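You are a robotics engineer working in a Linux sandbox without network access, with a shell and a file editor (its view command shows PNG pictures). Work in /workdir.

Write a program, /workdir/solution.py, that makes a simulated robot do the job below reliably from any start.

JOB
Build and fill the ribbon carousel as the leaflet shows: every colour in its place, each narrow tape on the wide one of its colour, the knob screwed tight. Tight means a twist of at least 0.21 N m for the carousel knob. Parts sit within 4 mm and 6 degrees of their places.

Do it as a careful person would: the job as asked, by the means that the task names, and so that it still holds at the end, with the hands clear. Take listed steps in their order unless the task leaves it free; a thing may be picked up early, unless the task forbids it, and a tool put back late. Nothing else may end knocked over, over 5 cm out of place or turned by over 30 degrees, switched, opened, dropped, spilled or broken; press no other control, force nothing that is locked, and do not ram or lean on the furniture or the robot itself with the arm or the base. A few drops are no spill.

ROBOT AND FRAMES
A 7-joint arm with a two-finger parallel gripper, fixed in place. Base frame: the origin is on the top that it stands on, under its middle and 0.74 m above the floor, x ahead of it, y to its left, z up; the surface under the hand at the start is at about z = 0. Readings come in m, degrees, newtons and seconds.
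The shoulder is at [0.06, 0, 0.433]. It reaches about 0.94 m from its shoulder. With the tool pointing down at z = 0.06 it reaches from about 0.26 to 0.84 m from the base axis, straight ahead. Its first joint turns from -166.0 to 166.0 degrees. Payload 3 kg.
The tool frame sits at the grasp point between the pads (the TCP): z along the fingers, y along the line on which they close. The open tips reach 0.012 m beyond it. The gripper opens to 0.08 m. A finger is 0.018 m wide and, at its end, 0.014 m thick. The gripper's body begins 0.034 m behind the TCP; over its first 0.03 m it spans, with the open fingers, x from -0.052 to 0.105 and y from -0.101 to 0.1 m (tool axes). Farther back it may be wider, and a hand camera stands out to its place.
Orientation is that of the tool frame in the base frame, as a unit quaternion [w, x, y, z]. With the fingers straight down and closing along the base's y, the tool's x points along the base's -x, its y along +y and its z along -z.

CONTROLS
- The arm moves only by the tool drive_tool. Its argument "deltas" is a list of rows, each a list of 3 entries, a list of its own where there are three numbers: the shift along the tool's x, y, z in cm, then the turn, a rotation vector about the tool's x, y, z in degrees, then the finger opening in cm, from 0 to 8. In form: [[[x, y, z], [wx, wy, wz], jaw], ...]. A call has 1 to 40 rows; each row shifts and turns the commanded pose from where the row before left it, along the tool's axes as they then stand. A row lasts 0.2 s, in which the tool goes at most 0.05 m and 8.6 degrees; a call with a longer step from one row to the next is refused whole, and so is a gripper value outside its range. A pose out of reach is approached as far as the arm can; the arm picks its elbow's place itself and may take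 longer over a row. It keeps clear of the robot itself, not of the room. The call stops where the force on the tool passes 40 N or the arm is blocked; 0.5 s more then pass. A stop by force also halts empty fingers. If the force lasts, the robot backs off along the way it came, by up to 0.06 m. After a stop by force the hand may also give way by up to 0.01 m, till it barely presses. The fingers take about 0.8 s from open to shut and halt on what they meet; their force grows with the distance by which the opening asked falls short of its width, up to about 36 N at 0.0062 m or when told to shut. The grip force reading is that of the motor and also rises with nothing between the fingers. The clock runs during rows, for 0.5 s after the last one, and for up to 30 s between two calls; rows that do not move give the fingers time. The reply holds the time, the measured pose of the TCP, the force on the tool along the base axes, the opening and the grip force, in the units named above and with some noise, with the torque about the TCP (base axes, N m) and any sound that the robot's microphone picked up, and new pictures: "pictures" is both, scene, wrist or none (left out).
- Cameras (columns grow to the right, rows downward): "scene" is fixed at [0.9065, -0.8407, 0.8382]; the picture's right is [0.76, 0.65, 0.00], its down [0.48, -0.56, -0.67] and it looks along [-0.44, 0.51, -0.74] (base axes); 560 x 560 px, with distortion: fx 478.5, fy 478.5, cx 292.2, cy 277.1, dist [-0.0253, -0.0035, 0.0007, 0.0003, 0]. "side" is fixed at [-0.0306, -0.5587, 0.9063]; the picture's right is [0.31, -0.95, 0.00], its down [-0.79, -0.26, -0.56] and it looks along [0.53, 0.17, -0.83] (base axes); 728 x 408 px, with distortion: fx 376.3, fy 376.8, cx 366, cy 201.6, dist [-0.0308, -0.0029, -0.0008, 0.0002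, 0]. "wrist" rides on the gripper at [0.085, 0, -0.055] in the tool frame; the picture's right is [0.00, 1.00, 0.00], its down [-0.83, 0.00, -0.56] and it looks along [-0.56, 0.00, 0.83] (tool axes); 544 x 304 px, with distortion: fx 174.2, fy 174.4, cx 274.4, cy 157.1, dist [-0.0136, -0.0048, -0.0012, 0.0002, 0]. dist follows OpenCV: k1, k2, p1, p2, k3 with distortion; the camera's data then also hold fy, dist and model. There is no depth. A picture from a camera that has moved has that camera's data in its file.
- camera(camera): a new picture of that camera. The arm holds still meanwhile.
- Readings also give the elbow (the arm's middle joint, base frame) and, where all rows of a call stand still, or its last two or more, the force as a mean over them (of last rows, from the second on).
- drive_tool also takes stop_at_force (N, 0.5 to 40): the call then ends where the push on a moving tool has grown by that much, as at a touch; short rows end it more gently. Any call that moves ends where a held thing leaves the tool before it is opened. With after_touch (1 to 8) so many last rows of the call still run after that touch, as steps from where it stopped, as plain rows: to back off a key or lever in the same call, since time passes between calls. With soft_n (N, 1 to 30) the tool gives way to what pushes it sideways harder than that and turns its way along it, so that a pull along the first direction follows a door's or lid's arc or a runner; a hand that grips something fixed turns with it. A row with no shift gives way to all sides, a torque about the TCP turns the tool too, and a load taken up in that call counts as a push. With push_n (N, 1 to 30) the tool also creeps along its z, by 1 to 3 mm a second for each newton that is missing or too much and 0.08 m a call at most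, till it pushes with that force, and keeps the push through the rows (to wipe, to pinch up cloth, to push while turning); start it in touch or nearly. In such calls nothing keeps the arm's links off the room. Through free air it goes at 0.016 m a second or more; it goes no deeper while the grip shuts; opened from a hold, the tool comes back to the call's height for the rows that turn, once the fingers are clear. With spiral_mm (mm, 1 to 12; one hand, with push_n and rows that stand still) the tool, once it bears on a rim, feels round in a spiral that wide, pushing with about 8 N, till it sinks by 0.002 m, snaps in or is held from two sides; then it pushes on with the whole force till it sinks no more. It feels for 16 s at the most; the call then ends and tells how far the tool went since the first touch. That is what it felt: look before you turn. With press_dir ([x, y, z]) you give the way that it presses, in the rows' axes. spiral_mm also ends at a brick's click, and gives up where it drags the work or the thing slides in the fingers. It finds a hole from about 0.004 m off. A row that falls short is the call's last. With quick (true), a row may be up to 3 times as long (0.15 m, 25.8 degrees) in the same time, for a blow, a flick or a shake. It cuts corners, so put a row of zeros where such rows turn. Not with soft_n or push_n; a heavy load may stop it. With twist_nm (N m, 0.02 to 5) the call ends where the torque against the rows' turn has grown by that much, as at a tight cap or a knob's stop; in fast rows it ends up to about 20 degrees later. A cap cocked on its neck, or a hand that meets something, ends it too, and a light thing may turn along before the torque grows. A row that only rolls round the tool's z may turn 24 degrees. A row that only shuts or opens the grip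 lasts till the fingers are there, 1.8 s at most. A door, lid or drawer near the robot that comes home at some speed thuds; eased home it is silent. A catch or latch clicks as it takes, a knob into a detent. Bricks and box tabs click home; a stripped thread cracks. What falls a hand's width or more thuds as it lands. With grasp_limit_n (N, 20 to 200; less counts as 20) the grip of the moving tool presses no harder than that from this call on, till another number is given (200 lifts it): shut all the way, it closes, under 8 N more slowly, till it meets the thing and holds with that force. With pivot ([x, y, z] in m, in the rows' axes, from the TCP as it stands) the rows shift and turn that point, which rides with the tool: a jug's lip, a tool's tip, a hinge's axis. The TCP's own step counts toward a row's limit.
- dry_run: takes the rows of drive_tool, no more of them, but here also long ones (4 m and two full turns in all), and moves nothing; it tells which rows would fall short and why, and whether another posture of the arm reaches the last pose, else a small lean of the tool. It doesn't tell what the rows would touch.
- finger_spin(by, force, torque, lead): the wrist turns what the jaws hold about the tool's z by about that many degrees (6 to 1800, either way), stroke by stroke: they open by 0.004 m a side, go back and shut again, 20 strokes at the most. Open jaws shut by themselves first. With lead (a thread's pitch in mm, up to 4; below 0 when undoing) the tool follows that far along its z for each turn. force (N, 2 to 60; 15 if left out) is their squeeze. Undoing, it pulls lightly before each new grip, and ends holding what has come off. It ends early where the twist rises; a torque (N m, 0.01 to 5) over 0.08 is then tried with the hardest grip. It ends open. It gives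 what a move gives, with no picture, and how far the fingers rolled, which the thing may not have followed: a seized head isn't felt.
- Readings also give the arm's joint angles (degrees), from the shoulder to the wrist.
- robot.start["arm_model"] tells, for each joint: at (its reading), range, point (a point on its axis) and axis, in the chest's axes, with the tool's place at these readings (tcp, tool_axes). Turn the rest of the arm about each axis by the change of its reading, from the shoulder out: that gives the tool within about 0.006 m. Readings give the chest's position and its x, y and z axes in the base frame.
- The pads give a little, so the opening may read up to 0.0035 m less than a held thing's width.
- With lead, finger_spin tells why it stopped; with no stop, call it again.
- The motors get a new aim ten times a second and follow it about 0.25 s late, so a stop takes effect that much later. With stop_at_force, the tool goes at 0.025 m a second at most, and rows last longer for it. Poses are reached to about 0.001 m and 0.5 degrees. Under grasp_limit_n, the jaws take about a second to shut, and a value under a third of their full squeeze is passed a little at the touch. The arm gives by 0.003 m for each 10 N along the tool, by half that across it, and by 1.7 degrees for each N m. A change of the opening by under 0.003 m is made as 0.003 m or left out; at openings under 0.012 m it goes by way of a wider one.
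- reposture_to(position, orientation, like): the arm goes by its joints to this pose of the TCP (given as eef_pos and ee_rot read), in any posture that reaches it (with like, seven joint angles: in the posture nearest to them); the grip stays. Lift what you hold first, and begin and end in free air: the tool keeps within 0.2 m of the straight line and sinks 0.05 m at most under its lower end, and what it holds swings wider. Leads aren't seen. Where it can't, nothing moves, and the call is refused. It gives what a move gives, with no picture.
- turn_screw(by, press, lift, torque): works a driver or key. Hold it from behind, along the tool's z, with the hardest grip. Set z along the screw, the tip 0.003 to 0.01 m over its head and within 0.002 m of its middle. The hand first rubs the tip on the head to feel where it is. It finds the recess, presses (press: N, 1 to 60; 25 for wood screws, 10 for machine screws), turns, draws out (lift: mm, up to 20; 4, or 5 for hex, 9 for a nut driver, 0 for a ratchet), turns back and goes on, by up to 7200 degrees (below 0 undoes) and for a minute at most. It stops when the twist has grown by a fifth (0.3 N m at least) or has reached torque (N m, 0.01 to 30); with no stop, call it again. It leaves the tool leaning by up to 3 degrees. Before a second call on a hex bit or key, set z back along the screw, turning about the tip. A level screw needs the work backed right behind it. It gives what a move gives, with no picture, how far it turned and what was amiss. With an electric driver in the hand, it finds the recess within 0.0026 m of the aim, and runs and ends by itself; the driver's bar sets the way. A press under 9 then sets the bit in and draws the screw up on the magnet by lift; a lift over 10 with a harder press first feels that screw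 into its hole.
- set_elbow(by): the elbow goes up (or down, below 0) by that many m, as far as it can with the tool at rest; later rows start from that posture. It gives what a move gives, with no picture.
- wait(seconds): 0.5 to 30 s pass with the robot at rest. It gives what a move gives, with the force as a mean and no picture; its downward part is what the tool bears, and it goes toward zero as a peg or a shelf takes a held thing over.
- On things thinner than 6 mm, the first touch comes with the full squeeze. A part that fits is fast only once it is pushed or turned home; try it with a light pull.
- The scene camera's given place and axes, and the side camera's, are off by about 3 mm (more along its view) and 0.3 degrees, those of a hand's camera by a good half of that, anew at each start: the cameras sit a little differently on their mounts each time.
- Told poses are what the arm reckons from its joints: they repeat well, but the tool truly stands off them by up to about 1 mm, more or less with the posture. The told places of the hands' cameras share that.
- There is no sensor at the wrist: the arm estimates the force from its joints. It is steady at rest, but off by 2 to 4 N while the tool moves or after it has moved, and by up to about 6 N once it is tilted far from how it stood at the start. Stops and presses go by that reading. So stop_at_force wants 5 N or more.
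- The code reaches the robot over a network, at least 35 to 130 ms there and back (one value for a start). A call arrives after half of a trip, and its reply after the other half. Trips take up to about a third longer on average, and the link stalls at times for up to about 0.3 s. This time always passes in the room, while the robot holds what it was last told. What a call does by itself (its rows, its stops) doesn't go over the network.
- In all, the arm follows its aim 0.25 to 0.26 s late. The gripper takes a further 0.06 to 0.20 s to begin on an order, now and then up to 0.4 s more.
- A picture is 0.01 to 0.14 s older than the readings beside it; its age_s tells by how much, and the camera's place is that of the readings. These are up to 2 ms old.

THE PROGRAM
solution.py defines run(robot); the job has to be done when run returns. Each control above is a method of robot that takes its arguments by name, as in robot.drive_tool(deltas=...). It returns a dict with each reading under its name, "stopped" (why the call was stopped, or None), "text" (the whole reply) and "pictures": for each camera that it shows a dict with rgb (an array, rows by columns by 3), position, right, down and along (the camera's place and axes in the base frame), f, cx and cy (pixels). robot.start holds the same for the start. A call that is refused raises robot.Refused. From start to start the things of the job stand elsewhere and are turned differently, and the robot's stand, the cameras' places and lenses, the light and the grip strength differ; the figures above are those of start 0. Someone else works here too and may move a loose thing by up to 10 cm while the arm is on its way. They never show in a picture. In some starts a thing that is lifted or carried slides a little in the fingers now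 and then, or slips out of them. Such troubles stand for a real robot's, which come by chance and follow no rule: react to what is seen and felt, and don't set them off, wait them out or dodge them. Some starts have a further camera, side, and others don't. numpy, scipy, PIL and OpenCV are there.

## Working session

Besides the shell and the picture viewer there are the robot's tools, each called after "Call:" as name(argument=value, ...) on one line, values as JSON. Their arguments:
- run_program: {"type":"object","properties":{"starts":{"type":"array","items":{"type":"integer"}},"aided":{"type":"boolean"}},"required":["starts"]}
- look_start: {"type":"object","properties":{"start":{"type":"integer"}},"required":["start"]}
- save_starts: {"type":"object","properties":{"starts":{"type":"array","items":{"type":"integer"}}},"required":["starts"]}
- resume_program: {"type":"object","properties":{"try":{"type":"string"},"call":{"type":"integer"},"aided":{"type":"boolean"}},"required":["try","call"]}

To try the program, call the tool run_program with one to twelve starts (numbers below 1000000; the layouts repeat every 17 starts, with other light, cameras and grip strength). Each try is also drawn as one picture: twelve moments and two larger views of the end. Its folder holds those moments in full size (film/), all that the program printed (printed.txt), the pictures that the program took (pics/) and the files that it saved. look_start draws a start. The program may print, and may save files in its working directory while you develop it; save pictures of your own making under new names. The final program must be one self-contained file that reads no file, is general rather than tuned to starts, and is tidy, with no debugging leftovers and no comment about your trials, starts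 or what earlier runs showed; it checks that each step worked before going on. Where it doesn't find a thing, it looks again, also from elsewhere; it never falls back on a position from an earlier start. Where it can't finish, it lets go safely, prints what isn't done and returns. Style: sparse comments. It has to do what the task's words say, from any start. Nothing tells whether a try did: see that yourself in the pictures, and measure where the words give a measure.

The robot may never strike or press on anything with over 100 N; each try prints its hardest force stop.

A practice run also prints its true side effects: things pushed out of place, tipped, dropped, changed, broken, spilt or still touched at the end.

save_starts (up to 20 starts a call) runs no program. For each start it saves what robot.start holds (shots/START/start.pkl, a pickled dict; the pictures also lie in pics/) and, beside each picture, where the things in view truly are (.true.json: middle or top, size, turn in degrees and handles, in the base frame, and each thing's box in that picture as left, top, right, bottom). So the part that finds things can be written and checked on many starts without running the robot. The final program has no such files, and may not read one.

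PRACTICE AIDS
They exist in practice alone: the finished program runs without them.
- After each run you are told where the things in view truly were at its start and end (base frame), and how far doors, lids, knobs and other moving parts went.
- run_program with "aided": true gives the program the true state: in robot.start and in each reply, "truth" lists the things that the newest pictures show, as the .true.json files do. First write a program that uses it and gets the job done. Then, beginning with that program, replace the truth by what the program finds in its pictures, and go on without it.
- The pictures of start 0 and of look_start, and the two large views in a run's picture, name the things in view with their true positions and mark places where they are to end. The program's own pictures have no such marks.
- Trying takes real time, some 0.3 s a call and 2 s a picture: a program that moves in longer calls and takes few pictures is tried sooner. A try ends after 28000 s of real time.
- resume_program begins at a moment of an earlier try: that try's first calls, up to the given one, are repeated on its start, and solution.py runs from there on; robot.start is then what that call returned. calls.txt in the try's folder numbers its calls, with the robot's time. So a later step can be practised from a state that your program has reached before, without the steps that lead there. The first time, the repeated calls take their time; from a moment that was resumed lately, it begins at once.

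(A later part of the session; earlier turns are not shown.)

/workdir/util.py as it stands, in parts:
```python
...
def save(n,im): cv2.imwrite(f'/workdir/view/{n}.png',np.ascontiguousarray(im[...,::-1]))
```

```bash
cd /workdir; cat src/b_see.py; ls runs/037_start70; grep -n -A40 "== knob" runs/037_start70/log.txt | head -60; sed -n '325,352p' runs/037_start70/calls.txt | cut -c1-260
```

```text
# ---------------------------------------------------------------- seeing

# hue, its tolerance, least saturation
PAINTS = {"red": (350, 16, 0.36), "orange": (27, 12, 0.46), "teal": (184, 18, 0.28), "purple": (272, 26, 0.25),
          "pink": (326, 27, 0.25), "yellow": (48, 12, 0.38), "green": (128, 34, 0.23), "blue": (210, 16, 0.24)}
OPPONENT = np.float32([[1 / 3, 0.8, 0.4], [1 / 3, -0.8, 0.4], [1 / 3, 0, -0.8]])
RAY_STEPS = np.r_[1.2, 2.4, 4:40:2.5, 40:150:5] * MM

Hand = namedtuple("Hand", "pose opening")


def in_fingers(points, opening):
    x, y, z = np.abs(points[..., 0]), np.abs(points[..., 1]) - opening / 2, points[..., 2]
    back = np.maximum(-z - 0.006, 0)
    finger = (x < 0.0115) & (z < 0.0135) & (y > 0.3 * back) & (y < 0.0155 + 0.5 * back)
    return finger | ((z < -0.033) & (x < 0.024) & (np.abs(points[..., 1]) < 0.105))


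class View:
    """A picture with its camera, and the maps that are drawn from it."""

    def __init__(self, picture, hand=None):
        self.rgb = np.asarray(picture["rgb"])[..., :3].astype(np.float32)
        u, _, v = np.linalg.svd(np.array([picture["right"], picture["down"], picture["along"]], float))
        self.told = self.camera = Pose(picture["position"], (u @ v).T)
        self.f = np.array([picture["f"], picture.get("fy", picture["f"])])
        self.centre = np.array([picture["cx"], picture["cy"]])
        self.dist = np.array(picture.get("dist", np.zeros(5)), float)
        self.hand, self.gain, self.maps, self.known = hand, np.ones(3, np.float32), {}, []
        self.colour = cv2.GaussianBlur(self.rgb, (0, 0), 0.7) @ OPPONENT

    def correct(self, mount, gain):
        self.camera, self.gain, self.maps = self.told @ mount, np.float32(gain), {}
        return self

    def project(self, points):
        local = self.camera.local(points)
        depth = np.maximum(local[..., 2], 1e-3)
        x, y = np.clip(local[..., 0] / depth, -2, 2), np.clip(local[..., 1] / depth, -2, 2)
        k1, k2, p1, p2 = self.dist[:4]
        r2 = x * x + y * y
        bend = 1 + k1 * r2 + k2 * r2 * r2
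        return np.stack([x * bend + 2 * p1 * x * y + p2 * (r2 + 2 * x * x),
                         y * bend + p1 * (r2 + 2 * y * y) + 2 * p2 * x * y], -1) * self.f + self.centre

    def frames(self, pixels, border=2):
        height, width = self.rgb.shape[:2]
        return ((pixels > border) & (pixels < (width - 1 - border, height - 1 - border))).all(-1)

    def pixel_size(self, point):
        return max(self.camera.local(point)[2], 0.02) / self.f[0]

    @staticmethod
    def read(image, pixels):
        shape = pixels.shape[:-1]
        if not pixels.size:
            return np.zeros(shape + image.shape[2:], np.float32)
        grid = np.float32(pixels).reshape(-1, shape[-1], 2)
        rows = [cv2.remap(image, grid[i:i + 30000], None, cv2.INTER_LINEAR) for i in range(0, len(grid), 30000)]
        return np.concatenate(rows).reshape(shape + image.shape[2:])

    def lines(self, blur):
        """Strength and doubled direction of the colour edges."""
        if 0 not in self.maps:
            gx, gy = (cv2.Sobel(self.colour, cv2.CV_32F, dx, 1 - dx, scale=1 / 8) for dx in (1, 0))
            xx, yy, xy = (gx * gx).sum(2), (gy * gy).sum(2), (gx * gy).sum(2)
            floor = (0.035 * (cv2.GaussianBlur(self.colour[..., 0], (0, 0), 3) + 30)) ** 2
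            self.maps[0] = np.dstack([xx - yy, 2 * xy]) / (xx + yy + floor)[..., None]
        if blur not in self.maps:
            self.maps[blur] = cv2.GaussianBlur(self.maps[0], (0, 0), blur)
        return self.maps[blur]

    def paint(self, name):
        """How well each pixel goes with a paint, from 0 to 1."""
        if name not in self.maps:
            if "hsv" not in self.maps:
                balanced = cv2.GaussianBlur(self.rgb, (0, 0), 0.8) * self.gain / 255
                self.maps["hsv"] = cv2.split(cv2.cvtColor(balanced, cv2.COLOR_RGB2HSV))
            hue, saturation, value = self.maps["hsv"]

            def off(middle):
                return np.abs((hue - middle + 180) % 360 - 180)

            def around(image):
                return cv2.medianBlur(np.uint8(np.clip(image * 200, 0, 255)), 51) / np.float32(200)

            if name in PAINTS:
                middle, width, least = PAINTS[name]
                match = ramp(off(middle), 1.6 * width, 0.8 * width) * ramp(saturation, least - 0.08, least + 0.06)
            elif name == "wood":
                # The mat has nearly the same hue, but less yellow in it.
                yellow = saturation * ramp(hue, 0, 60) * (hue < 60)
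                mat = np.clip(np.percentile(np.append(yellow[(off(31) < 20) & (saturation > 0.12)], 0.1), 35), 0.06, 0.13)
                match = (ramp(off(31), 16, 8) * ramp(yellow - mat, 0.035, 0.085)
                         * ramp(yellow - np.minimum(around(yellow), mat + 0.05), 0.02, 0.06))
            elif name == "white":
                match = ramp(saturation, 0.35, 0.2) * ramp(value / (around(value) + 0.02), 0.7, 1.2)
            else:
                # Brown is redder and darker than what lies around it.
                red = 0.3 + saturation * np.cos(np.radians(np.minimum(off(0) * 1.5, 180))) * 0.8
                match = (ramp(off(20), 26, 14) * ramp(saturation, 0.14, 0.24) * ramp(red - around(red), 0.025, 0.09)
                         * ramp(value / (around(value) + 0.02), 1.2, 0.95))
            self.maps[name] = np.float32(match)
        return self.maps[name]

    def clutter(self):
        """How far edges of all directions meet around each pixel."""
        field = self.lines(0)
        return 4 * (cv2.GaussianBlur(np.linalg.norm(field, axis=2), (0, 0), 3) - np.linalg.norm(self.lines(3), axis=2))

    def uncovered(self, things, paint=None):
        """0 for pixels that show a finger or one of the things (given a paint: one that bears it), else 1."""
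        mask = np.ones(self.rgb.shape[:2], np.float32)
        hulls = [(pose(body.skin()), paint) for shape, pose in things for body in shape.bodies]
        if self.hand:
            outline = lattice((-0.011, 0.011), self.hand.opening / 2 + np.array([0, 0.018]), (-0.04, 0.013))
            hulls += [(self.hand.pose(outline * (1, side, 1)), None) for side in (1, -1)]
        for points, paint in hulls:
            points = points[self.camera.local(points)[:, 2] > 0.02]
            if len(points) > 2:
                hull = cv2.convexHull(np.int32(self.project(points).round()))
                inside = cv2.fillConvexPoly(np.zeros(mask.shape, np.uint8), hull, 1)
                if not paint or cv2.mean(self.paint(paint), inside)[0] > 0.25:
                    mask[inside > 0] = 0
        return cv2.erode(mask, np.ones((5, 5), np.uint8))

    def besides(self, things):
        """A copy of the view in which the edges and the paint of known things don't count."""
        fresh = np.ones(self.rgb.shape[:2], np.float32)
        for shape, pose in things:
            columns, rows = np.int32(self.outline(shape, pose)[1].round()).T
            fresh[rows, columns] = 0
        view = copy.copy(self)
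        view.known, view.maps = things, {0: self.lines(0) * cv2.erode(fresh, np.ones((4, 4), np.uint8))[..., None]}
        return view

    def free(self, paint):
        if ("free", paint) not in self.maps:
            self.maps["free", paint] = self.uncovered(self.known, paint)
        return self.maps["free", paint]

    def hidden(self, points, things, margin=0.4 * MM):
        """Which points lie behind the hand or one of the things, given as (shape, pose)."""
        rays = points[:, None] + unit(self.camera.p - points)[:, None] * RAY_STEPS[:, None]
        behind = np.zeros(len(points), bool)
        for shape, pose in things:
            if np.linalg.norm(rays[:, ::4] - pose(shape.middle), axis=-1).min(initial=1) < shape.size + 0.02:
                behind |= shape.holds(pose.local(rays), margin).any(1)
        if self.hand:
            near = self.camera.p + unit(points - self.camera.p)[:, None] * np.arange(0.05, 0.13, 0.004)[:, None]
            ahead = np.arange(0.05, 0.13, 0.004) < np.linalg.norm(points - self.camera.p, axis=1)[:, None] - 0.002
            behind |= (in_fingers(self.hand.pose.local(near), self.hand.opening) & ahead).any(1)
        return behind

    def outline(self, shape, pose, others=(), spacing=2.5):
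        """The shape's visible edge points (its own axes), their pixels and their normals in the picture."""
        step = spacing * self.pixel_size(pose(shape.middle))
        points, tangents = shape.edges(pose.local(self.camera.p), step)
        world = pose(points)
        pixels = self.project(world)
        keep = self.frames(pixels) & ~self.hidden(world, [(shape, pose), *others])
        along = unit(self.project(world + 1e-4 * tangents @ pose.R.T) - pixels)
        return points[keep], pixels[keep], np.c_[-along[keep, 1], along[keep, 0]]

    def patches(self, shape, pose, others=()):
        """Pixels that should bear the shape's paint, and pixels in and around it that should not."""
        middle = pose(shape.middle)
        frame = swing(Z, unit(middle - self.camera.p))
        across = np.abs(pose.axis @ frame[:, :2])
        if across.max() > 0.3:
            frame = frame @ turn(Z * bearing(pose.axis @ frame[:, :2]))
        sin = min(1.0, np.linalg.norm(across))
        halo = 0.25 * shape.radius + 2 * self.pixel_size(middle)
        half = (shape.height / 2 * sin + shape.radius * math.sqrt(1 - sin * sin) + halo, shape.radius + halo)
        spots = middle + lattice(np.linspace(-1, 1, 15) * half[0], np.linspace(-1, 1, 14) * half[1]) @ frame[:, :2].T
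        rays = spots[:, None] + unit(spots - self.camera.p)[:, None] * np.linspace(-1, 1, 36)[:, None] * shape.size
        solid = shape.holds(pose.local(rays))
        hit = solid.any(1)
        first = np.where(hit[:, None], rays[np.arange(len(rays)), solid.argmax(1)], spots)
        painted = hit & (np.hypot(*pose.local(first)[:, :2].T) >= shape.plain)
        pixels = self.project(spots)
        keep = self.frames(pixels) & ~self.hidden(first, others)
        bare = pixels[keep & ~painted]
        if shape is SLEEVE:
            # Only its lit top looks white; its dark mouth tells it from the white table.
            painted &= first[:, 2] > first[hit, 2].max(initial=0) - 0.007
            mouth = middle - pose.axis * np.sign(pose.axis @ frame[:, 2]) * shape.height / 2
            if abs(pose.axis @ frame[:, 2]) > 0.5 and not self.hidden(mouth[None], others)[0]:
                bare = np.vstack([bare, np.tile(self.project(mouth), (len(bare), 1))])
        return pixels[keep & painted], bare, (keep & hit).sum() / max(hit.sum(), 1)

    def match(self, shape, paint, pose, shifts=np.zeros((1, 3)), others=(), blur=0):
        """How well edges and paint bear out the pose under each small shift, and how much of it is in sight."""
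        _, pixels, normals = self.outline(shape, pose, others, 3.0 if blur else 2.0)
        on, off, share = self.patches(shape, pose, others) if paint else (pixels, None, 1.0)
        if len(pixels) < 8 or not len(on):
            return np.zeros(len(shifts)), 0.0
        middle = pose(shape.middle)
        moves = (self.project(middle + shifts) - self.project(middle))[:, None]
        doubled = np.c_[normals[:, 0] ** 2 - normals[:, 1] ** 2, 2 * normals[:, 0] * normals[:, 1]]
        score = (self.read(self.lines(blur), pixels + moves) * doubled).sum(2).mean(1)
        if paint:
            telling = self.paint(paint) * self.free(paint) if self.known else self.paint(paint)
            weight = self.read(self.free(paint), on + moves).mean(1) if self.known else 1.0
            tint = self.read(telling, on + moves).mean(1)
            if len(off):
                tint -= weight * self.read(telling, off + moves).mean(1)
            score = (score + tint) / (1 + weight)
        return score, share

    def nearest_edges(self, pixels, normals, reach):
        """Offsets along the normals to the best edge within reach, and weights."""
        steps = np.arange(-reach - 1, reach + 1.01, 0.5)
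        line = pixels[:, None] + steps[:, None] * normals[:, None]
        side = np.c_[-normals[:, 1], normals[:, 0]][:, None] * 0.7
        profile = (self.read(self.colour, line + side) + self.read(self.colour, line - side)) / 2
        slope = np.linalg.norm(profile[:, 2:] - profile[:, :-2], axis=2) / (profile[..., 0].mean(1)[:, None] + 30)
        peak = (slope[:, 1:-1] >= slope[:, 2:]) & (slope[:, 1:-1] >= slope[:, :-2])
        best = (np.sqrt(slope[:, 1:-1]) * peak * np.exp(-0.5 * (steps[2:-2] / reach) ** 2)).argmax(1)
        row = np.arange(len(best))
        a, b, c = (slope[row, best + i] for i in range(3))
        offset = steps[best + 2] + np.clip(0.25 * (a - c) / np.minimum(a - 2 * b + c, -1e-9), -0.3, 0.3)
        return offset, ramp(b, 0.01, 0.08) * peak[row, best]


Slack = namedtuple("Slack", "shift turn frame", defaults=[np.eye(3)])
UPRIGHT = Slack((20, 20, 0.6), (0.2, 0.2, 5))
TILTED = Slack((20, 20, 1), (4, 4, 4))
LOOSE = Slack((20, 20, 4), (12, 12, 12))
FAINT, CLEAR, FAIR, GOOD, SURE = 0.25, 0.35, 0.45, 0.55, 0.65


def adjust(shape, posed, x, views, others, reaches):
    """Draws an outline onto the edges in the views. `posed(x, view)` is its pose; x is in units of its doubt."""
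    basis = np.eye(len(x))
    for reach in reaches:
        rows, errors, weights = [], [], []
        for view in views:
            points, pixels, normals = view.outline(shape, posed(x, view), others)
            if len(points) >= 6:
                offset, weight = view.nearest_edges(pixels, normals, reach)
                nudged = [view.project(posed(x + 1e-3 * e, view)(points)) for e in basis]
                rows.append(((np.array(nudged) - pixels) * normals).sum(2).T / 1e-3)
                errors.append(offset)
                weights.append(weight)
        if not rows:
            break
        J, error, weight = np.vstack(rows), np.concatenate(errors), np.concatenate(weights)
        step = np.zeros(len(x))
        for softness in (1, 0.5, 0.3, 0.3):
            w = weight / (1 + ((error - J @ step) / (softness * reach)) ** 2)
            step = np.linalg.solve(J.T @ (J * w[:, None]) + basis, J.T @ (w * error) - x)
        x = x + step
    return x


def fit(shape, pose, views, slack, others=(), reaches=(3, 2, 1.5, 1.5), prior=None):
    """The pose near the given one that the views bear out best; the slack is in mm and degrees."""
    prior = prior or pose
    scale = np.r_[np.array(slack.shift) * MM, slack.turn]
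    pivot = prior(shape.middle)

    def posed(x, _=None):
        R = turn(slack.frame @ (x * scale)[3:]) @ prior.R
        return Pose(pivot + slack.frame @ (x * scale)[:3] - R @ shape.middle, R)

    x = np.r_[(pose(shape.middle) - pivot) @ slack.frame, rotvec(pose.R @ prior.R.T) @ slack.frame] / scale
    return posed(adjust(shape, posed, x, views, others, reaches))


def calibrate(shape, pose, views):
    """How the wrist camera sits off its told place, and the true pose of an upright shape seen from several sides."""
    def mount(x):
        return Pose(x[:3] * 2 * MM, turn(x[3:6] * 0.3))

    def placed(x):
        return Pose(pose.p + x[6:9] * (20, 20, 0.1) * MM, turn(Z * x[9] * 5) @ pose.R)

    def posed(x, view):
        return view.told @ mount(x).inverse() @ view.told.inverse() @ placed(x)

    x = adjust(shape, posed, np.zeros(10), views, (), (5, 4, 3, 2, 1.5, 1.5))
    return mount(x), placed(x)


def rate(shape, paint, pose, views, others=()):
    """Mean match over the views, or None where too little of the shape is in sight."""
    scores, shares = zip(*(view.match(shape, paint, pose, others=others) for view in views))
    if max(shares) < 0.35:
        return None
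    return float(np.average([s[0] for s in scores], weights=np.square(shares)))


def scan(shape, paint, poses, views, half, step, others=()):
    """Best level shift of each pose within a square; gives (score, pose), the best first."""
    shifts = lattice(span(half, step), span(half, step), [0.0])
    found = []
    for pose in poses:
        total, weight = np.zeros(len(shifts)), 0.0
        for view in views:
            if view.frames(view.project(pose(shape.middle)), -10):
                score, share = view.match(shape, paint, pose, shifts, others, blur=1.0)
                total, weight = total + score * share, weight + share
        if weight > 0.25:
            found.append((total.max() / max(weight, 0.6), pose.shifted(shifts[total.argmax()])))
    return sorted(found, key=lambda item: -item[0])

calls.txt
film
film.png
log.txt
marks.pkl
pics
printed.txt
shots.pkl
solution.py
316:== knob call 331 t 563.1
317- grasp knob 0.206 [0.0, 0.0, -1.0] 180.0
318-route 2 [[0.595, -0.053, 0.135], [0.421, -0.177, 0.108]] [-26.0, 23.0, 0.0, 152.0, 0.0, 5.0, -26.0]
319-  spot knob 0.678 [-1.46, -0.3, 0.07] [0.4198, -0.1774, 0.0091] 0.009
320- grasp knob 0.09 [0.0, 0.0, -1.0] 180.0
321-  spot knob 0.713 [-0.2914, 0.2999, 0.2275] [0.4195, -0.1771, 0.0093] 0.01
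322-  force 42.8
323-  closed 0.03 0.031 [0.15, 0.0, 24.41]
324- berth 0.09 -93.882
325-route 2 [[0.524, -0.03, 0.167], [0.554, 0.168, 0.188]] [19.0, 20.0, 0.0, 133.0, 0.0, 27.0, -68.0]
326-  held 0.667 [-0.56, -0.02, -0.18] [0.0, 0.24, -0.0]
327-  base 0.64 [0.54, -0.77, 0.0] -0.292
328-  gap [-0.62, 0.04, 9.88] 8.5
329-  gap [-0.62, 0.04, 9.88] 8.5
330-  spin the grip shut on nothing s rolled: 210.0 strokes: 2 stopped: the grip shut on nothing
331-  spun True 0.043 9.861 [0.0, -0.0, 0.01]
332-TROUBLE the knob has not taken its thread [0.5559, 0.1629, 0.1645] 0.045
333-  base 0.574 [-0.17, 0.24, 0.0] -0.003
334-  after -0.008 [0.0, -0.17, -0.14] 0.071
335-route 1 [[0.593, 0.18, 0.155]] [19.0, 29.0, -0.0, 124.0, -0.0, 27.0, -10.0]
336-route 1 [[0.555, 0.167, 0.195]] [19.0, 19.0, -0.0, 133.0, -0.0, 28.0, 100.0]
337-route 1 [[0.555, 0.167, 0.195]] [19.0, 19.0, -0.0, 133.0, -0.0, 28.0, -150.0]
338-  after 0.113 [0.02, -0.55, -0.47] 0.129
339:== knob call 357 t 626.7
340-route 2 [[0.593, 0.18, 0.18], [0.593, 0.18, 0.155]] [19.0, 29.0, -0.0, 124.0, -0.0, 27.0, -10.0]
341-route 1 [[0.555, 0.167, 0.195]] [19.0, 19.0, -0.0, 133.0, -0.0, 28.0, 100.0]
342-route 1 [[0.555, 0.167, 0.195]] [19.0, 19.0, -0.0, 133.0, -0.0, 28.0, -150.0]
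343-stock knob [0.16, 0.15, 0.1] 0.149
344-route 1 [[0.473, -0.091, 0.229]] [-12.0, 2.0, -0.0, 152.0, 0.0, 26.0, -147.0]
345-route 1 [[0.643, 0.079, 0.229]] [8.0, 23.0, -0.0, 119.0, -0.0, 38.0, -127.0]
346-route 1 [[0.813, 0.249, 0.229]] [18.0, 62.0, -0.0, 50.0, 0.0, 68.0, -117.0]
347-stock knob [0.26, 0.23, 0.23] 0.201
348-route 2 [[0.717, -0.059, 0.195], [0.417, -0.204, 0.169]] [-30.0, 12.0, -0.0, 153.0, -0.0, 15.0, 15.0]
349-route 1 [[0.544, -0.077, 0.169]] [-9.0, 20.0, -0.0, 139.0, -0.0, 22.0, 36.0]
350-route 1 [[0.671, 0.051, 0.169]] [5.0, 34.0, -0.0, 113.0, -0.0, 34.0, 50.0]
351-route 1 [[0.799, 0.178, 0.169]] [14.0, 58.0, -0.0, 68.0, -0.0, 55.0, 59.0]
352-route 1 [[0.775, 0.252, 0.169]] [19.0, 57.0, -0.0, 68.0, -0.0, 54.0, 64.0]
353-route 1 [[0.728, 0.381, 0.169]] [30.0, 60.0, -0.0, 64.0, -0.0, 56.0, 75.0]
354-route 1 [[0.679, 0.298, 0.169]] [26.0, 44.0, -0.0, 94.0, -0.0, 42.0, 71.0]
355-route 1 [[0.551, 0.171, 0.209]] [19.0, 17.0, -0.0, 133.0, -0.0, 29.0, 64.0]
356-route 1 [[0.424, 0.044, 0.169]] [7.0, 7.0, -0.0, 161.0, 0.0, 11.0, 52.0]
357-route 1 [[0.381, -0.114, 0.169]] [-19.0, 5.0, -0.0, 166.0, 0.0, 10.0, 26.0]
358-stock knob [0.36, 0.22, 0.2] 0.36
359-HEMMED knob [0.9406, 0.1816, 0.0112] [-0.6752, -0.7088, 0.204]
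360:== knob call 391 t 693.8
361-HEMMED knob [0.9406, 0.1816, 0.0112] [-0.6752, -0.7088, 0.204]
362-route 1 [[0.784, 0.149, 0.14]] [12.0, 56.0, -0.0, 75.0, -0.0, 49.0, -10.0]
363-route 1 [[0.784, 0.149, 0.14]] [12.0, 56.0, -0.0, 75.0, -0.0, 49.0, 100.0]
364-route 1 [[0.784, 0.149, 0.14]] [12.0, 56.0, -0.0, 75.0, -0.0, 49.0, -150.0]
365-  spot knob 0.192 [9.45, 10.64, -0.04] [0.95, 0.19, 0.01] 78.218
366:== knob call 397 t 722.2
367-route 1 [[0.84, 0.152, 0.14]] [11.0, 73.0, -0.0, 43.0, 0.0, 64.0, -10.0]
368-route 1 [[0.84, 0.152, 0.14]] [11.0, 73.0, -0.0, 43.0, 0.0, 64.0, 100.0]
369-route 1 [[0.84, 0.152, 0.14]] [11.0, 73.0, -0.0, 43.0, 0.0, 64.0, -150.0]
370-stock knob [0.16, 0.15, 0.14] 0.159
371-route 1 [[0.473, -0.091, 0.229]] [-12.0, 2.0, -0.0, 152.0, 0.0, 26.0, -147.0]
372-route 1 [[0.643, 0.079, 0.229]] [8.0, 23.0, -0.0, 119.0, -0.0, 38.0, -127.0]
373-route 1 [[0.813, 0.249, 0.229]] [18.0, 62.0, -0.0, 50.0, 0.0, 68.0, -117.0]
374-stock knob [0.22, 0.19, 0.17] 0.187
375-route 2 [[0.715, -0.06, 0.194], [0.417, -0.204, 0.169]] [-30.0, 12.0, -0.0, 153.0, -0.0, 15.0, 15.0]
325 554.8 s reposture_to
326 554.9 s camera
327 556.4 s drive_tool
328 561.1 s drive_tool
329 562.1 s drive_tool
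330 563.1 s drive_tool
331 563.3 s camera
332 565.4 s drive_tool
333 567.2 s reposture_to
334 569.0 s reposture_to
335 569.1 s camera
336 571.9 s drive_tool
337 572.0 s camera
338 573.9 s drive_tool
339 575.4 s drive_tool
340 576.9 s drive_tool
341 579.5 s reposture_to
342 580.9 s reposture_to
343 581.0 s camera
344 583.3 s drive_tool
345 584.8 s drive_tool
346 610.3 s finger_spin
347 611.5 s drive_tool
348 611.6 s camera
349 612.7 s drive_tool
350 613.7 s drive_tool
351 613.8 s camera
352 616.4 s reposture_to
```

```bash
cd /workdir; cat t44.py; python3 t44.py 2>&1 | tail -60; grep finger_spin -B1 runs/037_start75/calls.txt | head; grep finger_spin -B1 runs/037_start76/calls.txt | head -12; cat mark.py
```

```text
import glob,re
for f in sorted(glob.glob('runs/0[23]*/log.txt')):
    s=open(f).read()
    if '== knob' not in s: continue
    s=s[s.index('== knob'):]
    if '  spin' not in s: continue
    a=s[:s.index('  spin')]; a=a[a.rindex(' berth'):]
    q=re.findall(r'route.*\[(.*)\]\n',a)[-1].split(',')[-1]
    g=re.findall(r'gap (\[.*\])',a); held=re.findall(r'held \S+ (\[.*?\])',a)
    fo=re.findall(r'force (\S+)',s)[0]
    sp=re.findall(r'  spin (.*)\n  spun (\S+ \S+ \S+)',s)[0]
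    print(f[5:16],'q7',q,'F',fo,g[0],'spiral' if 'spiral' in a else '-',g[-1] if 'spiral' in a else '',sp[0][-34:].strip(),sp[1])
020_start0/ q7  -180.0 F 36.4 [-0.37, -0.06, 8.61] -  N fingers rolled: 720.0 strokes: 5 False 0.635 5.556
021_start10 q7  -62.0 F 44.1 [-0.15, 0.25, 12.32] -  ] fingers rolled: 720.0 strokes: 5 False 0.614 5.394
021_start11 q7  -121.0 F 21.3 [1.25, -0.73, 8.26] -  ] fingers rolled: 720.0 strokes: 5 False 0.607 5.488
021_start12 q7  33.0 F 29.7 [-0.14, -0.21, 12.12] -  N fingers rolled: 720.0 strokes: 6 False 0.687 5.952
021_start6/ q7  46.0 F 30.4 [-0.49, 0.43, 8.55] -  N fingers rolled: 720.0 strokes: 6 False 0.534 5.271
021_start8/ q7  58.0 F 38.6 [0.07, 0.31, 9.67] -  ] fingers rolled: 720.0 strokes: 5 False 0.564 0.195
023_start19 q7  55.0 F 36.3 [0.17, -0.44, 6.72] -  ] fingers rolled: 720.0 strokes: 6 False 0.659 5.411
024_start17 q7  -79.0 F 34.2 [0.17, -0.41, 11.58] spiral [-0.23, -1.11, 8.08] ] fingers rolled: 720.0 strokes: 5 False 0.663 5.521
024_start18 q7  -92.0 F 24.7 [0.33, 0.16, 12.14] spiral [-1.37, 0.76, 8.44] ] fingers rolled: 720.0 strokes: 5 False 0.599 5.559
024_start20 q7  55.0 F 29.8 [-0.11, -0.1, 11.32] spiral [-0.91, -0.7, 8.12] ] fingers rolled: 720.0 strokes: 6 False 0.532 5.368
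024_start30 q7  -91.0 F 34.2 [-0.48, -0.08, 8.28] -  ] fingers rolled: 720.0 strokes: 5 False 0.571 5.488
024_start32 q7  -167.0 F 33.9 [0.83, -0.14, 8.45] -  ] fingers rolled: 720.0 strokes: 5 False 0.582 5.47
024_start33 q7  63.0 F 22.2 [-0.09, 0.14, 11.29] spiral [-0.19, -1.06, 7.59] ] fingers rolled: 720.0 strokes: 5 False 0.578 5.218
025_start21 q7  -185.0 F 22.8 [-0.57, -0.3, 9.08] -  1 fingers rolled: 720.0 strokes: 5 False 0.619 5.964
025_start26 q7  -119.0 F 38.6 [-0.01, -0.16, 10.3] -  ] fingers rolled: 720.0 strokes: 5 False 0.56 5.967
026_start35 q7  -3.0 F 41.2 [0.46, 0.12, 11.66] spiral [-0.54, 0.72, 8.66] N fingers rolled: 720.0 strokes: 6 False 0.513 5.92
026_start36 q7  -136.0 F 43.1 [0.91, 0.32, 8.43] -  ] fingers rolled: 720.0 strokes: 5 False 0.463 5.486
026_start37 q7  55.0 F 30.8 [-0.03, -0.49, 12.52] spiral [-0.93, 1.41, 8.92] ] fingers rolled: 720.0 strokes: 6 False 0.534 6.201
026_start39 q7  91.0 F 41.4 [0.93, -0.46, 11.64] spiral [-0.57, 0.64, 7.74] ] fingers rolled: 720.0 strokes: 5 False 0.567 5.064
027_start40 q7  90.0 F 23.8 [-0.58, -0.39, 11.37] spiral [1.62, 0.71, 7.27] ] fingers rolled: 720.0 strokes: 5 False 0.574 5.236
027_start41 q7  61.0 F 37.9 [0.13, -0.1, 12.06] spiral [-1.17, 0.8, 8.66] ] fingers rolled: 720.0 strokes: 5 False 0.446 5.711
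027_start42 q7  86.0 F 24.9 [0.74, 0.15, 11.95] spiral [-1.46, 0.25, 8.45] N fingers rolled: 720.0 strokes: 5 False 0.5 5.976
027_start43 q7  44.0 F 44.6 [0.37, 0.34, 12.39] spiral [-1.73, -0.06, 8.79] ] fingers rolled: 720.0 strokes: 6 False 0.498 5.662
027_start51 q7  -158.0 F 29.0 [0.37, 0.04, 7.69] -  ] fingers rolled: 720.0 strokes: 5 False 0.431 5.041
027_start55 q7  -11.0 F 20.9 [0.55, -0.03, 11.32] spiral [-1.25, 0.97, 8.52] ] fingers rolled: 720.0 strokes: 6 False 0.506 5.842
031_start44 q7  8.0 F 19.9 [-0.02, -0.65, 11.52] spiral [-0.12, 1.15, 7.72] ] fingers rolled: 720.0 strokes: 6 False 0.588 5.18
031_start45 q7  -31.0 F 42.2 [0.37, -0.17, 11.93] spiral [-1.53, -0.77, 8.63] ] fingers rolled: 720.0 strokes: 5 False 0.528 5.617
031_start46 q7  63.0 F 36.4 [0.07, -0.74, 7.57] -  ] fingers rolled: 720.0 strokes: 5 False 0.512 5.102
031_start47 q7  -121.0 F 28.9 [0.52, 0.02, 7.87] -  ] fingers rolled: 720.0 strokes: 5 False 0.485 5.135
031_start48 q7  86.0 F 28.7 [0.22, 0.59, 11.66] spiral [0.02, 1.09, 8.36] ] fingers rolled: 720.0 strokes: 5 False 0.618 5.531
031_start49 q7  61.0 F 19.9 [-0.47, 0.19, 8.42] -  ] fingers rolled: 720.0 strokes: 5 False 0.54 5.814
031_start50 q7  61.0 F 25.6 [0.26, -0.09, 11.71] spiral [-0.54, -0.89, 8.21] ] fingers rolled: 720.0 strokes: 5 False 0.456 5.996
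035_start52 q7  -53.0 F 32.7 [-0.16, 0.74, 7.93] -  ] fingers rolled: 720.0 strokes: 5 False 0.522 4.934
035_start54 q7  58.0 F 42.3 [-0.01, 0.23, 12.48] spiral [-2.01, 0.13, 8.98] ] fingers rolled: 720.0 strokes: 6 False 0.464 5.303
035_start56 q7  30.0 F 28.1 [0.77, -1.17, 7.75] -  ] fingers rolled: 720.0 strokes: 6 False 0.455 5.208
035_start57 q7  46.0 F 19.8 [0.38, 0.72, 8.22] -  ] fingers rolled: 720.0 strokes: 6 False 0.51 5.289
035_start59 q7  58.0 F 20.5 [-0.21, -0.22, 7.28] -  ] fingers rolled: 720.0 strokes: 5 False 0.471 4.766
035_start60 q7  87.0 F 21.1 [0.05, 0.26, 11.98] spiral [0.25, 1.56, 8.08] ] fingers rolled: 720.0 strokes: 5 False 0.473 5.981
035_start61 q7  -3.0 F 36.2 [-0.03, 0.18, 11.59] spiral [-0.33, 0.78, 8.49] ] fingers rolled: 720.0 strokes: 6 False 0.609 6.148
035_start62 q7  -92.0 F 33.3 [-0.3, -0.65, 12.37] spiral [-1.9, -0.75, 8.87] ] fingers rolled: 720.0 strokes: 5 False 0.492 5.522
035_start63 q7  -47.0 F 26.9 [0.06, 0.36, 11.72] spiral [-1.44, -0.94, 8.02] ] fingers rolled: 720.0 strokes: 5 False 0.507 5.566
035_start65 q7  88.0 F 30.0 [0.56, 0.49, 11.04] spiral [-0.24, 0.99, 9.24] ] fingers rolled: 720.0 strokes: 5 False 0.517 6.102
037_start64 q7  10.0 F 22.0 [0.62, -0.52, 12.36] spiral [-2.28, 0.88, 8.96] ] fingers rolled: 720.0 strokes: 6 False 0.621 5.852
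037_start66 q7  11.0 F 29.3 [-0.77, -0.66, 8.63] -  ] fingers rolled: 720.0 strokes: 6 False 0.6 5.837
037_start68 q7  -146.0 F 40.9 [-0.35, 0.75, 7.85] -  ] fingers rolled: 720.0 strokes: 5 False 0.49 4.874
037_start69 q7  -3.0 F 34.4 [0.8, -0.54, 11.33] spiral [-0.4, 1.26, 7.83] ] fingers rolled: 720.0 strokes: 6 False 0.629 4.831
037_start70 q7  -68.0 F 42.8 [-0.62, 0.04, 9.88] -  stopped: the grip shut on nothing True 0.043 9.861
037_start71 q7  86.0 F 36.7 [0.32, 0.37, 11.11] spiral [-0.98, 0.17, 8.31] ] fingers rolled: 720.0 strokes: 5 False 0.466 5.099
037_start72 q7  -103.0 F 33.3 [-0.93, -0.16, 8.44] -  ] fingers rolled: 720.0 strokes: 5 False 0.602 5.675
037_start73 q7  91.0 F 44.4 [0.26, -0.47, 12.06] spiral [0.36, 1.23, 8.56] ] fingers rolled: 720.0 strokes: 5 False 0.501 5.649
037_start74 q7  38.0 F 40.2 [-1.04, 0.12, 8.68] -  ] fingers rolled: 720.0 strokes: 6 False 0.498 5.705
037_start75 q7  37.0 F 29.9 [-0.18, -0.1, 8.56] -  stopped: the grip shut on nothing True 0.12 11.838
037_start76 q7  99.0 F 38.9 [-0.79, 0.74, 8.58] -  ] fingers rolled: 720.0 strokes: 5 False 0.546 5.712
330 547.4 s drive_tool
331 569.5 s finger_spin
325 556.3 s drive_tool
326 607.8 s finger_spin
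--
329 610.5 s drive_tool
330 662.8 s finger_spin
--
333 665.5 s drive_tool
334 717.9 s finger_spin
--
337 720.6 s drive_tool
338 733.7 s finger_spin
# mark.py RUN TAG [k]: writes resume.pkl, prints call number
import sys,pickle,glob
def marks(run):
    f=open(glob.glob(f'/workdir/runs/{run}/marks.pkl')[0],'rb');out=[]
    while True:
        try: out.append(pickle.load(f))
        except EOFError: return out
if __name__=='__main__':
    m=marks(sys.argv[1]); sel=[x for x in m if x['tag']==sys.argv[2]][int(sys.argv[3]) if len(sys.argv)>3 else 0]
    sel['start']=m[0]['start']; pickle.dump(sel,open('/workdir/resume.pkl','wb')); print(sel['tag'],'call',sel['calls'])
```

```bash
cd /workdir; cp solution.py /tmp/sol_037.py; cat > solution.py <<'E'
import numpy as np
def run(robot):
    def show(r,tag):
        print(tag, np.round(r['eef_pos'],4), r['force'], r['ft_torque'], r['opening'], r['finger_force'], r['stopped'], r['joint angles'])
    show(robot.start,'start')
    z=[[0,0,0],[0,0,0],0]
    r=robot.drive_tool(deltas=[z,z],pictures='both'); show(r,'still')
    for i in range(6):
        r=robot.drive_tool(deltas=[[[0,0,0],[0,0,10],0]]*3,pictures='wrist'); show(r,'turn')
    r=robot.drive_tool(deltas=[[[0,0,0],[0,0,0],3.9]],pictures='both'); show(r,'open')
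    r=robot.drive_tool(deltas=[[[0,0,0],[0,0,0],3.9]]*5,pictures='both'); show(r,'open')
E
```

```text
(no output)
```

Call:
resume_program(try="037_start70", call=345)

```text
start 70: the program ran to its end; ended at 596 s after 9 calls; force stops 0; side effects: rc knob is still touched; picture: runs/038_start70/film.png
truly, at the start (base frame, m): spool dowel middle [0.616, 0.01, 0.038], turned 45.0 degrees; ribbon spool middle [0.409, 0.1, 0.022], turned 45.0 degrees; spool dowel middle [0.647, 0.042, 0.038], turned 45.0 degrees; ribbon spool middle [0.81, 0.369, 0.022], turned -119.0 degrees; spool dowel middle [0.679, 0.074, 0.038], turned 45.0 degrees; ribbon spool middle [0.716, 0.207, 0.022], turned 136.0 degrees; spool dowel middle [0.711, 0.106, 0.038], turned 45.0 degrees; ribbon spool middle [0.472, 0.037, 0.022], turned 45.0 degrees; carousel deck middle [0.37, -0.056, 0.035], turned -41.0 degrees; wide washi tape roll middle [0.734, 0.313, 0.022], turned 45.0 degrees; narrow washi tape roll middle [0.576, -0.091, 0.017], turned 96.0 degrees; wide washi tape roll middle [0.503, -0.122, 0.022], turned -94.0 degrees; narrow washi tape roll middle [0.678, 0.468, 0.013], turned 51.0 degrees; wide washi tape roll middle [0.695, 0.377, 0.022], turned -10.0 degrees; narrow washi tape roll middle [0.799, 0.275, 0.017], turned 0.0 degrees; wide washi tape roll middle [0.782, 0.103, 0.022], turned 0.0 degrees
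truly, at the end (base frame, m): spool dowel middle [0.597, 0.212, 0.044], turned 132.0 degrees; ribbon spool middle [0.596, 0.212, 0.044], turned 50.0 degrees; spool dowel middle [0.509, 0.212, 0.044], turned -129.0 degrees; ribbon spool middle [0.509, 0.211, 0.044], turned 22.0 degrees; spool dowel middle [0.51, 0.124, 0.044], turned 62.0 degrees; ribbon spool middle [0.51, 0.123, 0.044], turned 71.0 degrees; spool dowel middle [0.597, 0.124, 0.044], turned 180.0 degrees; ribbon spool middle [0.598, 0.123, 0.044], turned 70.0 degrees; carousel deck middle [0.554, 0.168, 0.089], turned -44.0 degrees; wide washi tape roll middle [0.553, 0.222, 0.082], turned 22.0 degrees; narrow washi tape roll middle [0.553, 0.222, 0.102], turned -38.0 degrees; wide washi tape roll middle [0.501, 0.166, 0.082], turned -148.0 degrees; narrow washi tape roll middle [0.501, 0.166, 0.102], turned -136.0 degrees; wide washi tape roll middle [0.555, 0.113, 0.082], turned -55.0 degrees; narrow washi tape roll middle [0.555, 0.113, 0.102], turned -114.0 degrees; wide washi tape roll middle [0.608, 0.168, 0.082], turned -153.0 degrees
start [0.5542 0.1664 0.1662] [-1.7, 1.0, -0.2] [0.05, 0.32, -0.03] 0.0304 42.7 stopped in row 4: the force on the tool changed by as much as was asked; the commanded pose now lies on the row's line, as far along as the tool got [17.9, 23.4, 0.6, 132.6, 0.3, 23.8, -67.7]
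still [0.5546 0.1663 0.1675] [0.0, 0.1, 0.4] [0.09, 0.23, 0.04] 0.0304 42.8 None [17.8, 23.3, 0.7, 132.6, 0.4, 24.0, -67.8]
turn [0.5546 0.1664 0.1684] [1.3, 0.3, 0.7] [0.01, 0.19, -0.02] 0.0304 43.0 None [24.0, 23.2, -4.9, 132.5, 5.0, 24.3, -40.9]
turn [0.5554 0.1666 0.1687] [2.8, -1.1, 3.6] [0.06, 0.04, 0.03] 0.0304 42.6 None [29.6, 23.6, -9.9, 132.4, 10.4, 24.4, -14.9]
turn [0.5554 0.1664 0.1687] [2.4, -1.5, 3.8] [0.01, 0.13, -0.14] 0.0304 42.5 None [35.2, 24.1, -15.0, 132.2, 15.6, 24.9, 11.1]
turn [0.5551 0.1662 0.1687] [0.7, -1.6, 3.8] [0.01, 0.22, 0.03] 0.0304 42.6 None [43.2, 25.3, -22.3, 131.8, 22.2, 26.0, 37.0]
turn [0.5555 0.1667 0.1687] [-0.3, -1.3, 5.3] [-0.02, 0.03, 0.09] 0.0304 43.1 None [48.9, 26.7, -27.5, 131.1, 27.1, 27.5, 63.5]
turn [0.5551 0.1661 0.1687] [1.0, -3.3, 5.9] [0.0, 0.12, -0.11] 0.0304 42.8 None [54.2, 28.2, -32.6, 130.8, 32.3, 28.8, 89.7]
open [0.5546 0.1668 0.1687] [1.5, -1.6, 1.4] [0.1, 0.12, -0.05] 0.0393 0.0 None [54.2, 28.1, -32.5, 130.8, 32.3, 28.8, 89.7]
open [0.5547 0.1668 0.1688] [1.5, -1.7, 1.2] [0.1, 0.11, -0.05] 0.0393 0.1 None [54.2, 28.1, -32.5, 130.8, 32.3, 28.8, 89.6]
```

```bash
cd /workdir; cp /tmp/sol_037.py solution.py; ls runs/038_start70/pics; python3 - <<'E'
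from PIL import Image
import glob
fs=sorted(glob.glob('runs/038_start70/pics/*wrist.png'))
fs=[fs[0],fs[1],fs[-3],fs[-1]] if len(fs)>4 else fs
print(fs)
ims=[Image.open(f).crop((190,60,360,230)).resize((340,340),Image.LANCZOS) for f in fs]
o=Image.new('RGB',(340*len(ims),340))
for i,m in enumerate(ims): o.paste(m,(340*i,0))
o.save('view/b.png')
E
```

```text
388_scene.json
388_scene.png
388_wrist.json
388_wrist.png
389_wrist.json
389_wrist.png
390_wrist.json
390_wrist.png
391_wrist.json
391_wrist.png
392_wrist.json
392_wrist.png
393_wrist.json
393_wrist.png
394_wrist.json
394_wrist.png
395_scene.json
395_scene.png
395_wrist.json
395_wrist.png
396_scene.json
396_scene.png
396_wrist.json
396_wrist.png
['runs/038_start70/pics/388_wrist.png', 'runs/038_start70/pics/389_wrist.png', 'runs/038_start70/pics/394_wrist.png', 'runs/038_start70/pics/396_wrist.png']
```

View /workdir/view/b.png

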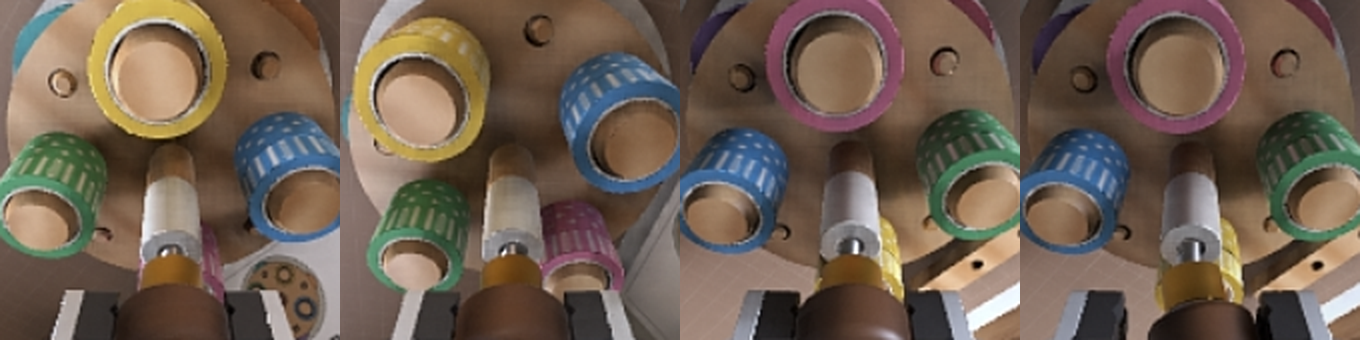

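```bash
cd /workdir; cat > solution.py <<'E'
import numpy as np
def run(robot):
    def show(r,tag):
        print(tag, np.round(r['eef_pos'],4), r['force'], r['ft_torque'], r['opening'], r['finger_force'], r['stopped'], r['time'], r['text'][-50:].replace('\n',' '))
    show(robot.start,'start')
    z=[[0,0,0],[0,0,0],0]
    r=robot.drive_tool(deltas=[z]*8,push_n=8); show(r,'push')
    r=robot.drive_tool(deltas=[z]*3); show(r,'still')
    r=robot.finger_spin(by=720,force=15,torque=0.2,lead=1.25); show(r,'spin')
    r=robot.drive_tool(deltas=[[[0,0,0],[0,0,0],4.5]],pictures='wrist'); show(r,'open')
E
grep -n "wide green" -A22 runs/037_start67/log.txt | head -90 | cut -c1-200
```

```text
160:== wide green tape call 169 t 299.3
161: grasp wide green tape 8.42 [0.25, 0.34, -0.91] -104.897
162-route 2 [[0.275, 0.41, 0.192], [0.293, 0.771, 0.096]] [78.0, 67.0, -6.0, 70.0, -11.0, 20.0, 13.0]
163:  spot wide green tape 0.319 [26.11, -17.53, 24.25] [0.3394, 0.7745, 0.0318] 93.779
164:HEMMED wide green tape [0.36, 0.82, -0.0] [0.0, 0.0, 1.0]
165-== wide yellow tape call 173 t 308.7
166- grasp wide yellow tape 0.385 [0.0, -0.0, -1.0] -110.0
167-route 1 [[0.325, 0.674, 0.1]] [69.0, 58.0, -0.0, 78.0, -0.0, 43.0, -1.0]
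168-  spot wide yellow tape 0.927 [0.21, -0.69, -0.04] [0.3249, 0.673, 0.0085] 0.051
169:  spot wide green tape 0.253 [7.95, -20.79, 22.76] [0.3667, 0.8027, 0.0222] 90.845
170-  twins 0.91 0.617
171- grasp wide yellow tape 0.324 [0.0, 0.0, -1.0] -110.0
172-  spot wide yellow tape 0.901 [0.04, 0.05, 0.18] [0.3249, 0.673, 0.0087] 0.042
173-  force 43.7
174-  closed 0.043 0.044 [0.39, 0.0, 16.4]
175- berth 2.395 -79.591
176-route 2 [[0.357, 0.439, 0.21], [0.312, 0.373, 0.15]] [56.0, 19.0, -0.0, 146.0, -0.0, 16.0, -44.0]
177-  held 0.743 [-0.24, 0.04, -0.95] [-0.01, -0.04, -0.0]
178-  base 0.579 [-0.93, -0.12, 0.0] -0.068
179-  gap [0.39, 0.72, -0.06] 0.643
180-  gap [0.39, 0.72, -0.06] 0.643
181-  base 0.555 [-0.06, -0.01, 0.0] 0.662
182-  after 0.762 [-0.1419, 0.2171, 0.2408] 0.157
183-== wide blue tape call 188 t 338.2
184- grasp wide blue tape 0.441 [-0.0, 0.0, -1.0] -180.0
185-route 2 [[0.312, 0.373, 0.159], [0.406, 0.033, 0.1]] [5.0, 22.0, 0.0, 161.0, 0.0, -3.0, 5.0]
186-  spot wide blue tape 0.906 [-1.52, 0.33, -0.3] [0.4048, 0.0333, 0.0086] 0.058
187-  twins 0.886 0.627
188- grasp wide blue tape 0.423 [-0.0, 0.0, -1.0] -180.0
189-  spot wide blue tape 0.897 [0.0, -0.06, -0.31] [0.4048, 0.0333, 0.0083] 0.07
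190-  force 43.9
191-  closed 0.043 0.044 [0.17, -0.0, 16.21]
--
232:== wide green tape call 238 t 431.0
233:HEMMED wide green tape [0.4, 0.84, -0.0] [0.0, 0.0, 1.0]
234-route 2 [[0.234, 0.448, 0.165], [0.338, 0.688, 0.14]] [68.0, 57.0, 0.0, 74.0, -0.0, 49.0, -10.0]
235-route 1 [[0.338, 0.688, 0.14]] [68.0, 57.0, 0.0, 74.0, -0.0, 49.0, 100.0]
236-route 1 [[0.338, 0.688, 0.14]] [68.0, 57.0, 0.0, 74.0, -0.0, 49.0, -150.0]
237:  spot wide green tape 0.841 [0.66, 0.83, -0.76] [0.4, 0.84, -0.0] 0.068
238:== wide green tape call 245 t 455.0
239:HEMMED wide green tape [0.4, 0.84, -0.0] [0.0, 0.0, 1.0]
240-route 1 [[0.339, 0.689, 0.14]] [68.0, 57.0, 0.0, 74.0, -0.0, 49.0, -10.0]
241-route 1 [[0.339, 0.689, 0.14]] [68.0, 57.0, 0.0, 74.0, -0.0, 49.0, 100.0]
242-route 1 [[0.339, 0.689, 0.14]] [68.0, 57.0, 0.0, 74.0, -0.0, 49.0, -150.0]
243:  spot wide green tape 0.843 [-0.01, -0.18, -0.08] [0.4, 0.84, -0.0] 0.111
244:== wide green tape call 251 t 479.8
245:HEMMED wide green tape [0.4, 0.84, -0.0] [0.0, 0.0, 1.0]
246-route 1 [[0.339, 0.689, 0.14]] [68.0, 57.0, 0.0, 74.0, -0.0, 49.0, -10.0]
247-route 1 [[0.339, 0.689, 0.14]] [68.0, 57.0, 0.0, 74.0, -0.0, 49.0, 100.0]
248-route 1 [[0.339, 0.689, 0.14]] [68.0, 57.0, 0.0, 74.0, -0.0, 49.0, -150.0]
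249:  spot wide green tape 0.838 [-0.2, 0.12, -0.15] [0.4, 0.84, -0.0] 0.154
250:== wide green tape call 257 t 503.9
251:HEMMED wide green tape [0.4, 0.84, -0.0] [0.0, 0.0, 1.0]
252-route 1 [[0.339, 0.689, 0.14]] [68.0, 57.0, 0.0, 74.0, -0.0, 49.0, -10.0]
253-route 1 [[0.339, 0.689, 0.14]] [68.0, 57.0, 0.0, 74.0, -0.0, 49.0, 100.0]
254-route 1 [[0.339, 0.689, 0.14]] [68.0, 57.0, 0.0, 74.0, -0.0, 49.0, -150.0]
255:  spot wide green tape 0.845 [-0.1326, -0.0849, 0.147] [0.4, 0.84, -0.0] 0.204
256:== wide green tape call 263 t 528.3
257:HEMMED wide green tape [0.4, 0.84, -0.0] [0.0, 0.0, 1.0]
258-route 1 [[0.339, 0.689, 0.14]] [68.0, 57.0, 0.0, 74.0, -0.0, 49.0, -10.0]
259-route 1 [[0.339, 0.689, 0.14]] [68.0, 57.0, 0.0, 74.0, -0.0, 49.0, 100.0]
260-route 1 [[0.339, 0.689, 0.14]] [68.0, 57.0, 0.0, 74.0, -0.0, 49.0, -150.0]
261:  spot wide green tape 0.835 [0.05, -0.05, -0.08] [0.4, 0.84, -0.0] 0.253
262:== wide green tape call 269 t 551.2
263:HEMMED wide green tape [0.4, 0.84, -0.0] [0.0, 0.0, 1.0]
264-route 1 [[0.339, 0.689, 0.14]] [68.0, 57.0, 0.0, 74.0, -0.0, 49.0, -10.0]
265-route 1 [[0.339, 0.689, 0.14]] [68.0, 57.0, 0.0, 74.0, -0.0, 49.0, 100.0]
266-route 1 [[0.339, 0.689, 0.14]] [68.0, 57.0, 0.0, 74.0, -0.0, 49.0, -150.0]
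267:  spot wide green tape 0.838 [0.15, 0.14, -0.08] [0.4, 0.84, -0.0] 0.28
268:== wide green tape call 275 t 573.4
269:HEMMED wide green tape [0.4, 0.84, -0.0] [0.0, 0.0, 1.0]
270-route 1 [[0.339, 0.689, 0.14]] [68.0, 57.0, 0.0, 74.0, -0.0, 49.0, -10.0]
271-route 1 [[0.339, 0.689, 0.14]] [68.0, 57.0, 0.0, 74.0, -0.0, 49.0, 100.0]
272-route 1 [[0.339, 0.689, 0.14]] [68.0, 57.0, 0.0, 74.0, -0.0, 49.0, -150.0]
273:  spot wide green tape 0.835 [0.06, -0.19, 0.07] [0.4, 0.84, -0.0] 0.314
274:== wide green tape call 281 t 595.2
275:HEMMED wide green tape [0.4, 0.84, -0.0] [0.0, 0.0, 1.0]
276-route 1 [[0.339, 0.689, 0.14]] [68.0, 57.0, 0.0, 74.0, -0.0, 49.0, -10.0]
277-route 1 [[0.339, 0.689, 0.14]] [68.0, 57.0, 0.0, 74.0, -0.0, 49.0, 100.0]
278-route 1 [[0.339, 0.689, 0.14]] [68.0, 57.0, 0.0, 74.0, -0.0, 49.0, -150.0]
279:  spot wide green tape 0.839 [-0.3034, 0.0568, 0.0594] [0.4, 0.84, -0.0] 0.327
280:== wide green tape call 287 t 617.6
281:HEMMED wide green tape [0.4, 0.84, -0.0] [0.0, 0.0, 1.0]
282-route 1 [[0.339, 0.689, 0.14]] [68.0, 57.0, 0.0, 74.0, -0.0, 49.0, -10.0]
283-route 1 [[0.339, 0.689, 0.14]] [68.0, 57.0, 0.0, 74.0, -0.0, 49.0, 100.0]
284-route 1 [[0.339, 0.689, 0.14]] [68.0, 57.0, 0.0, 74.0, -0.0, 49.0, -150.0]
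285:  spot wide green tape 0.84 [-0.03, -0.41, 0.05] [0.4, 0.84, -0.0] 0.342
286:== wide green tape call 293 t 639.0
287:HEMMED wide green tape [0.4, 0.84, -0.0] [0.0, 0.0, 1.0]
288-route 1 [[0.339, 0.688, 0.14]] [68.0, 57.0, 0.0, 74.0, -0.0, 49.0, -10.0]
```

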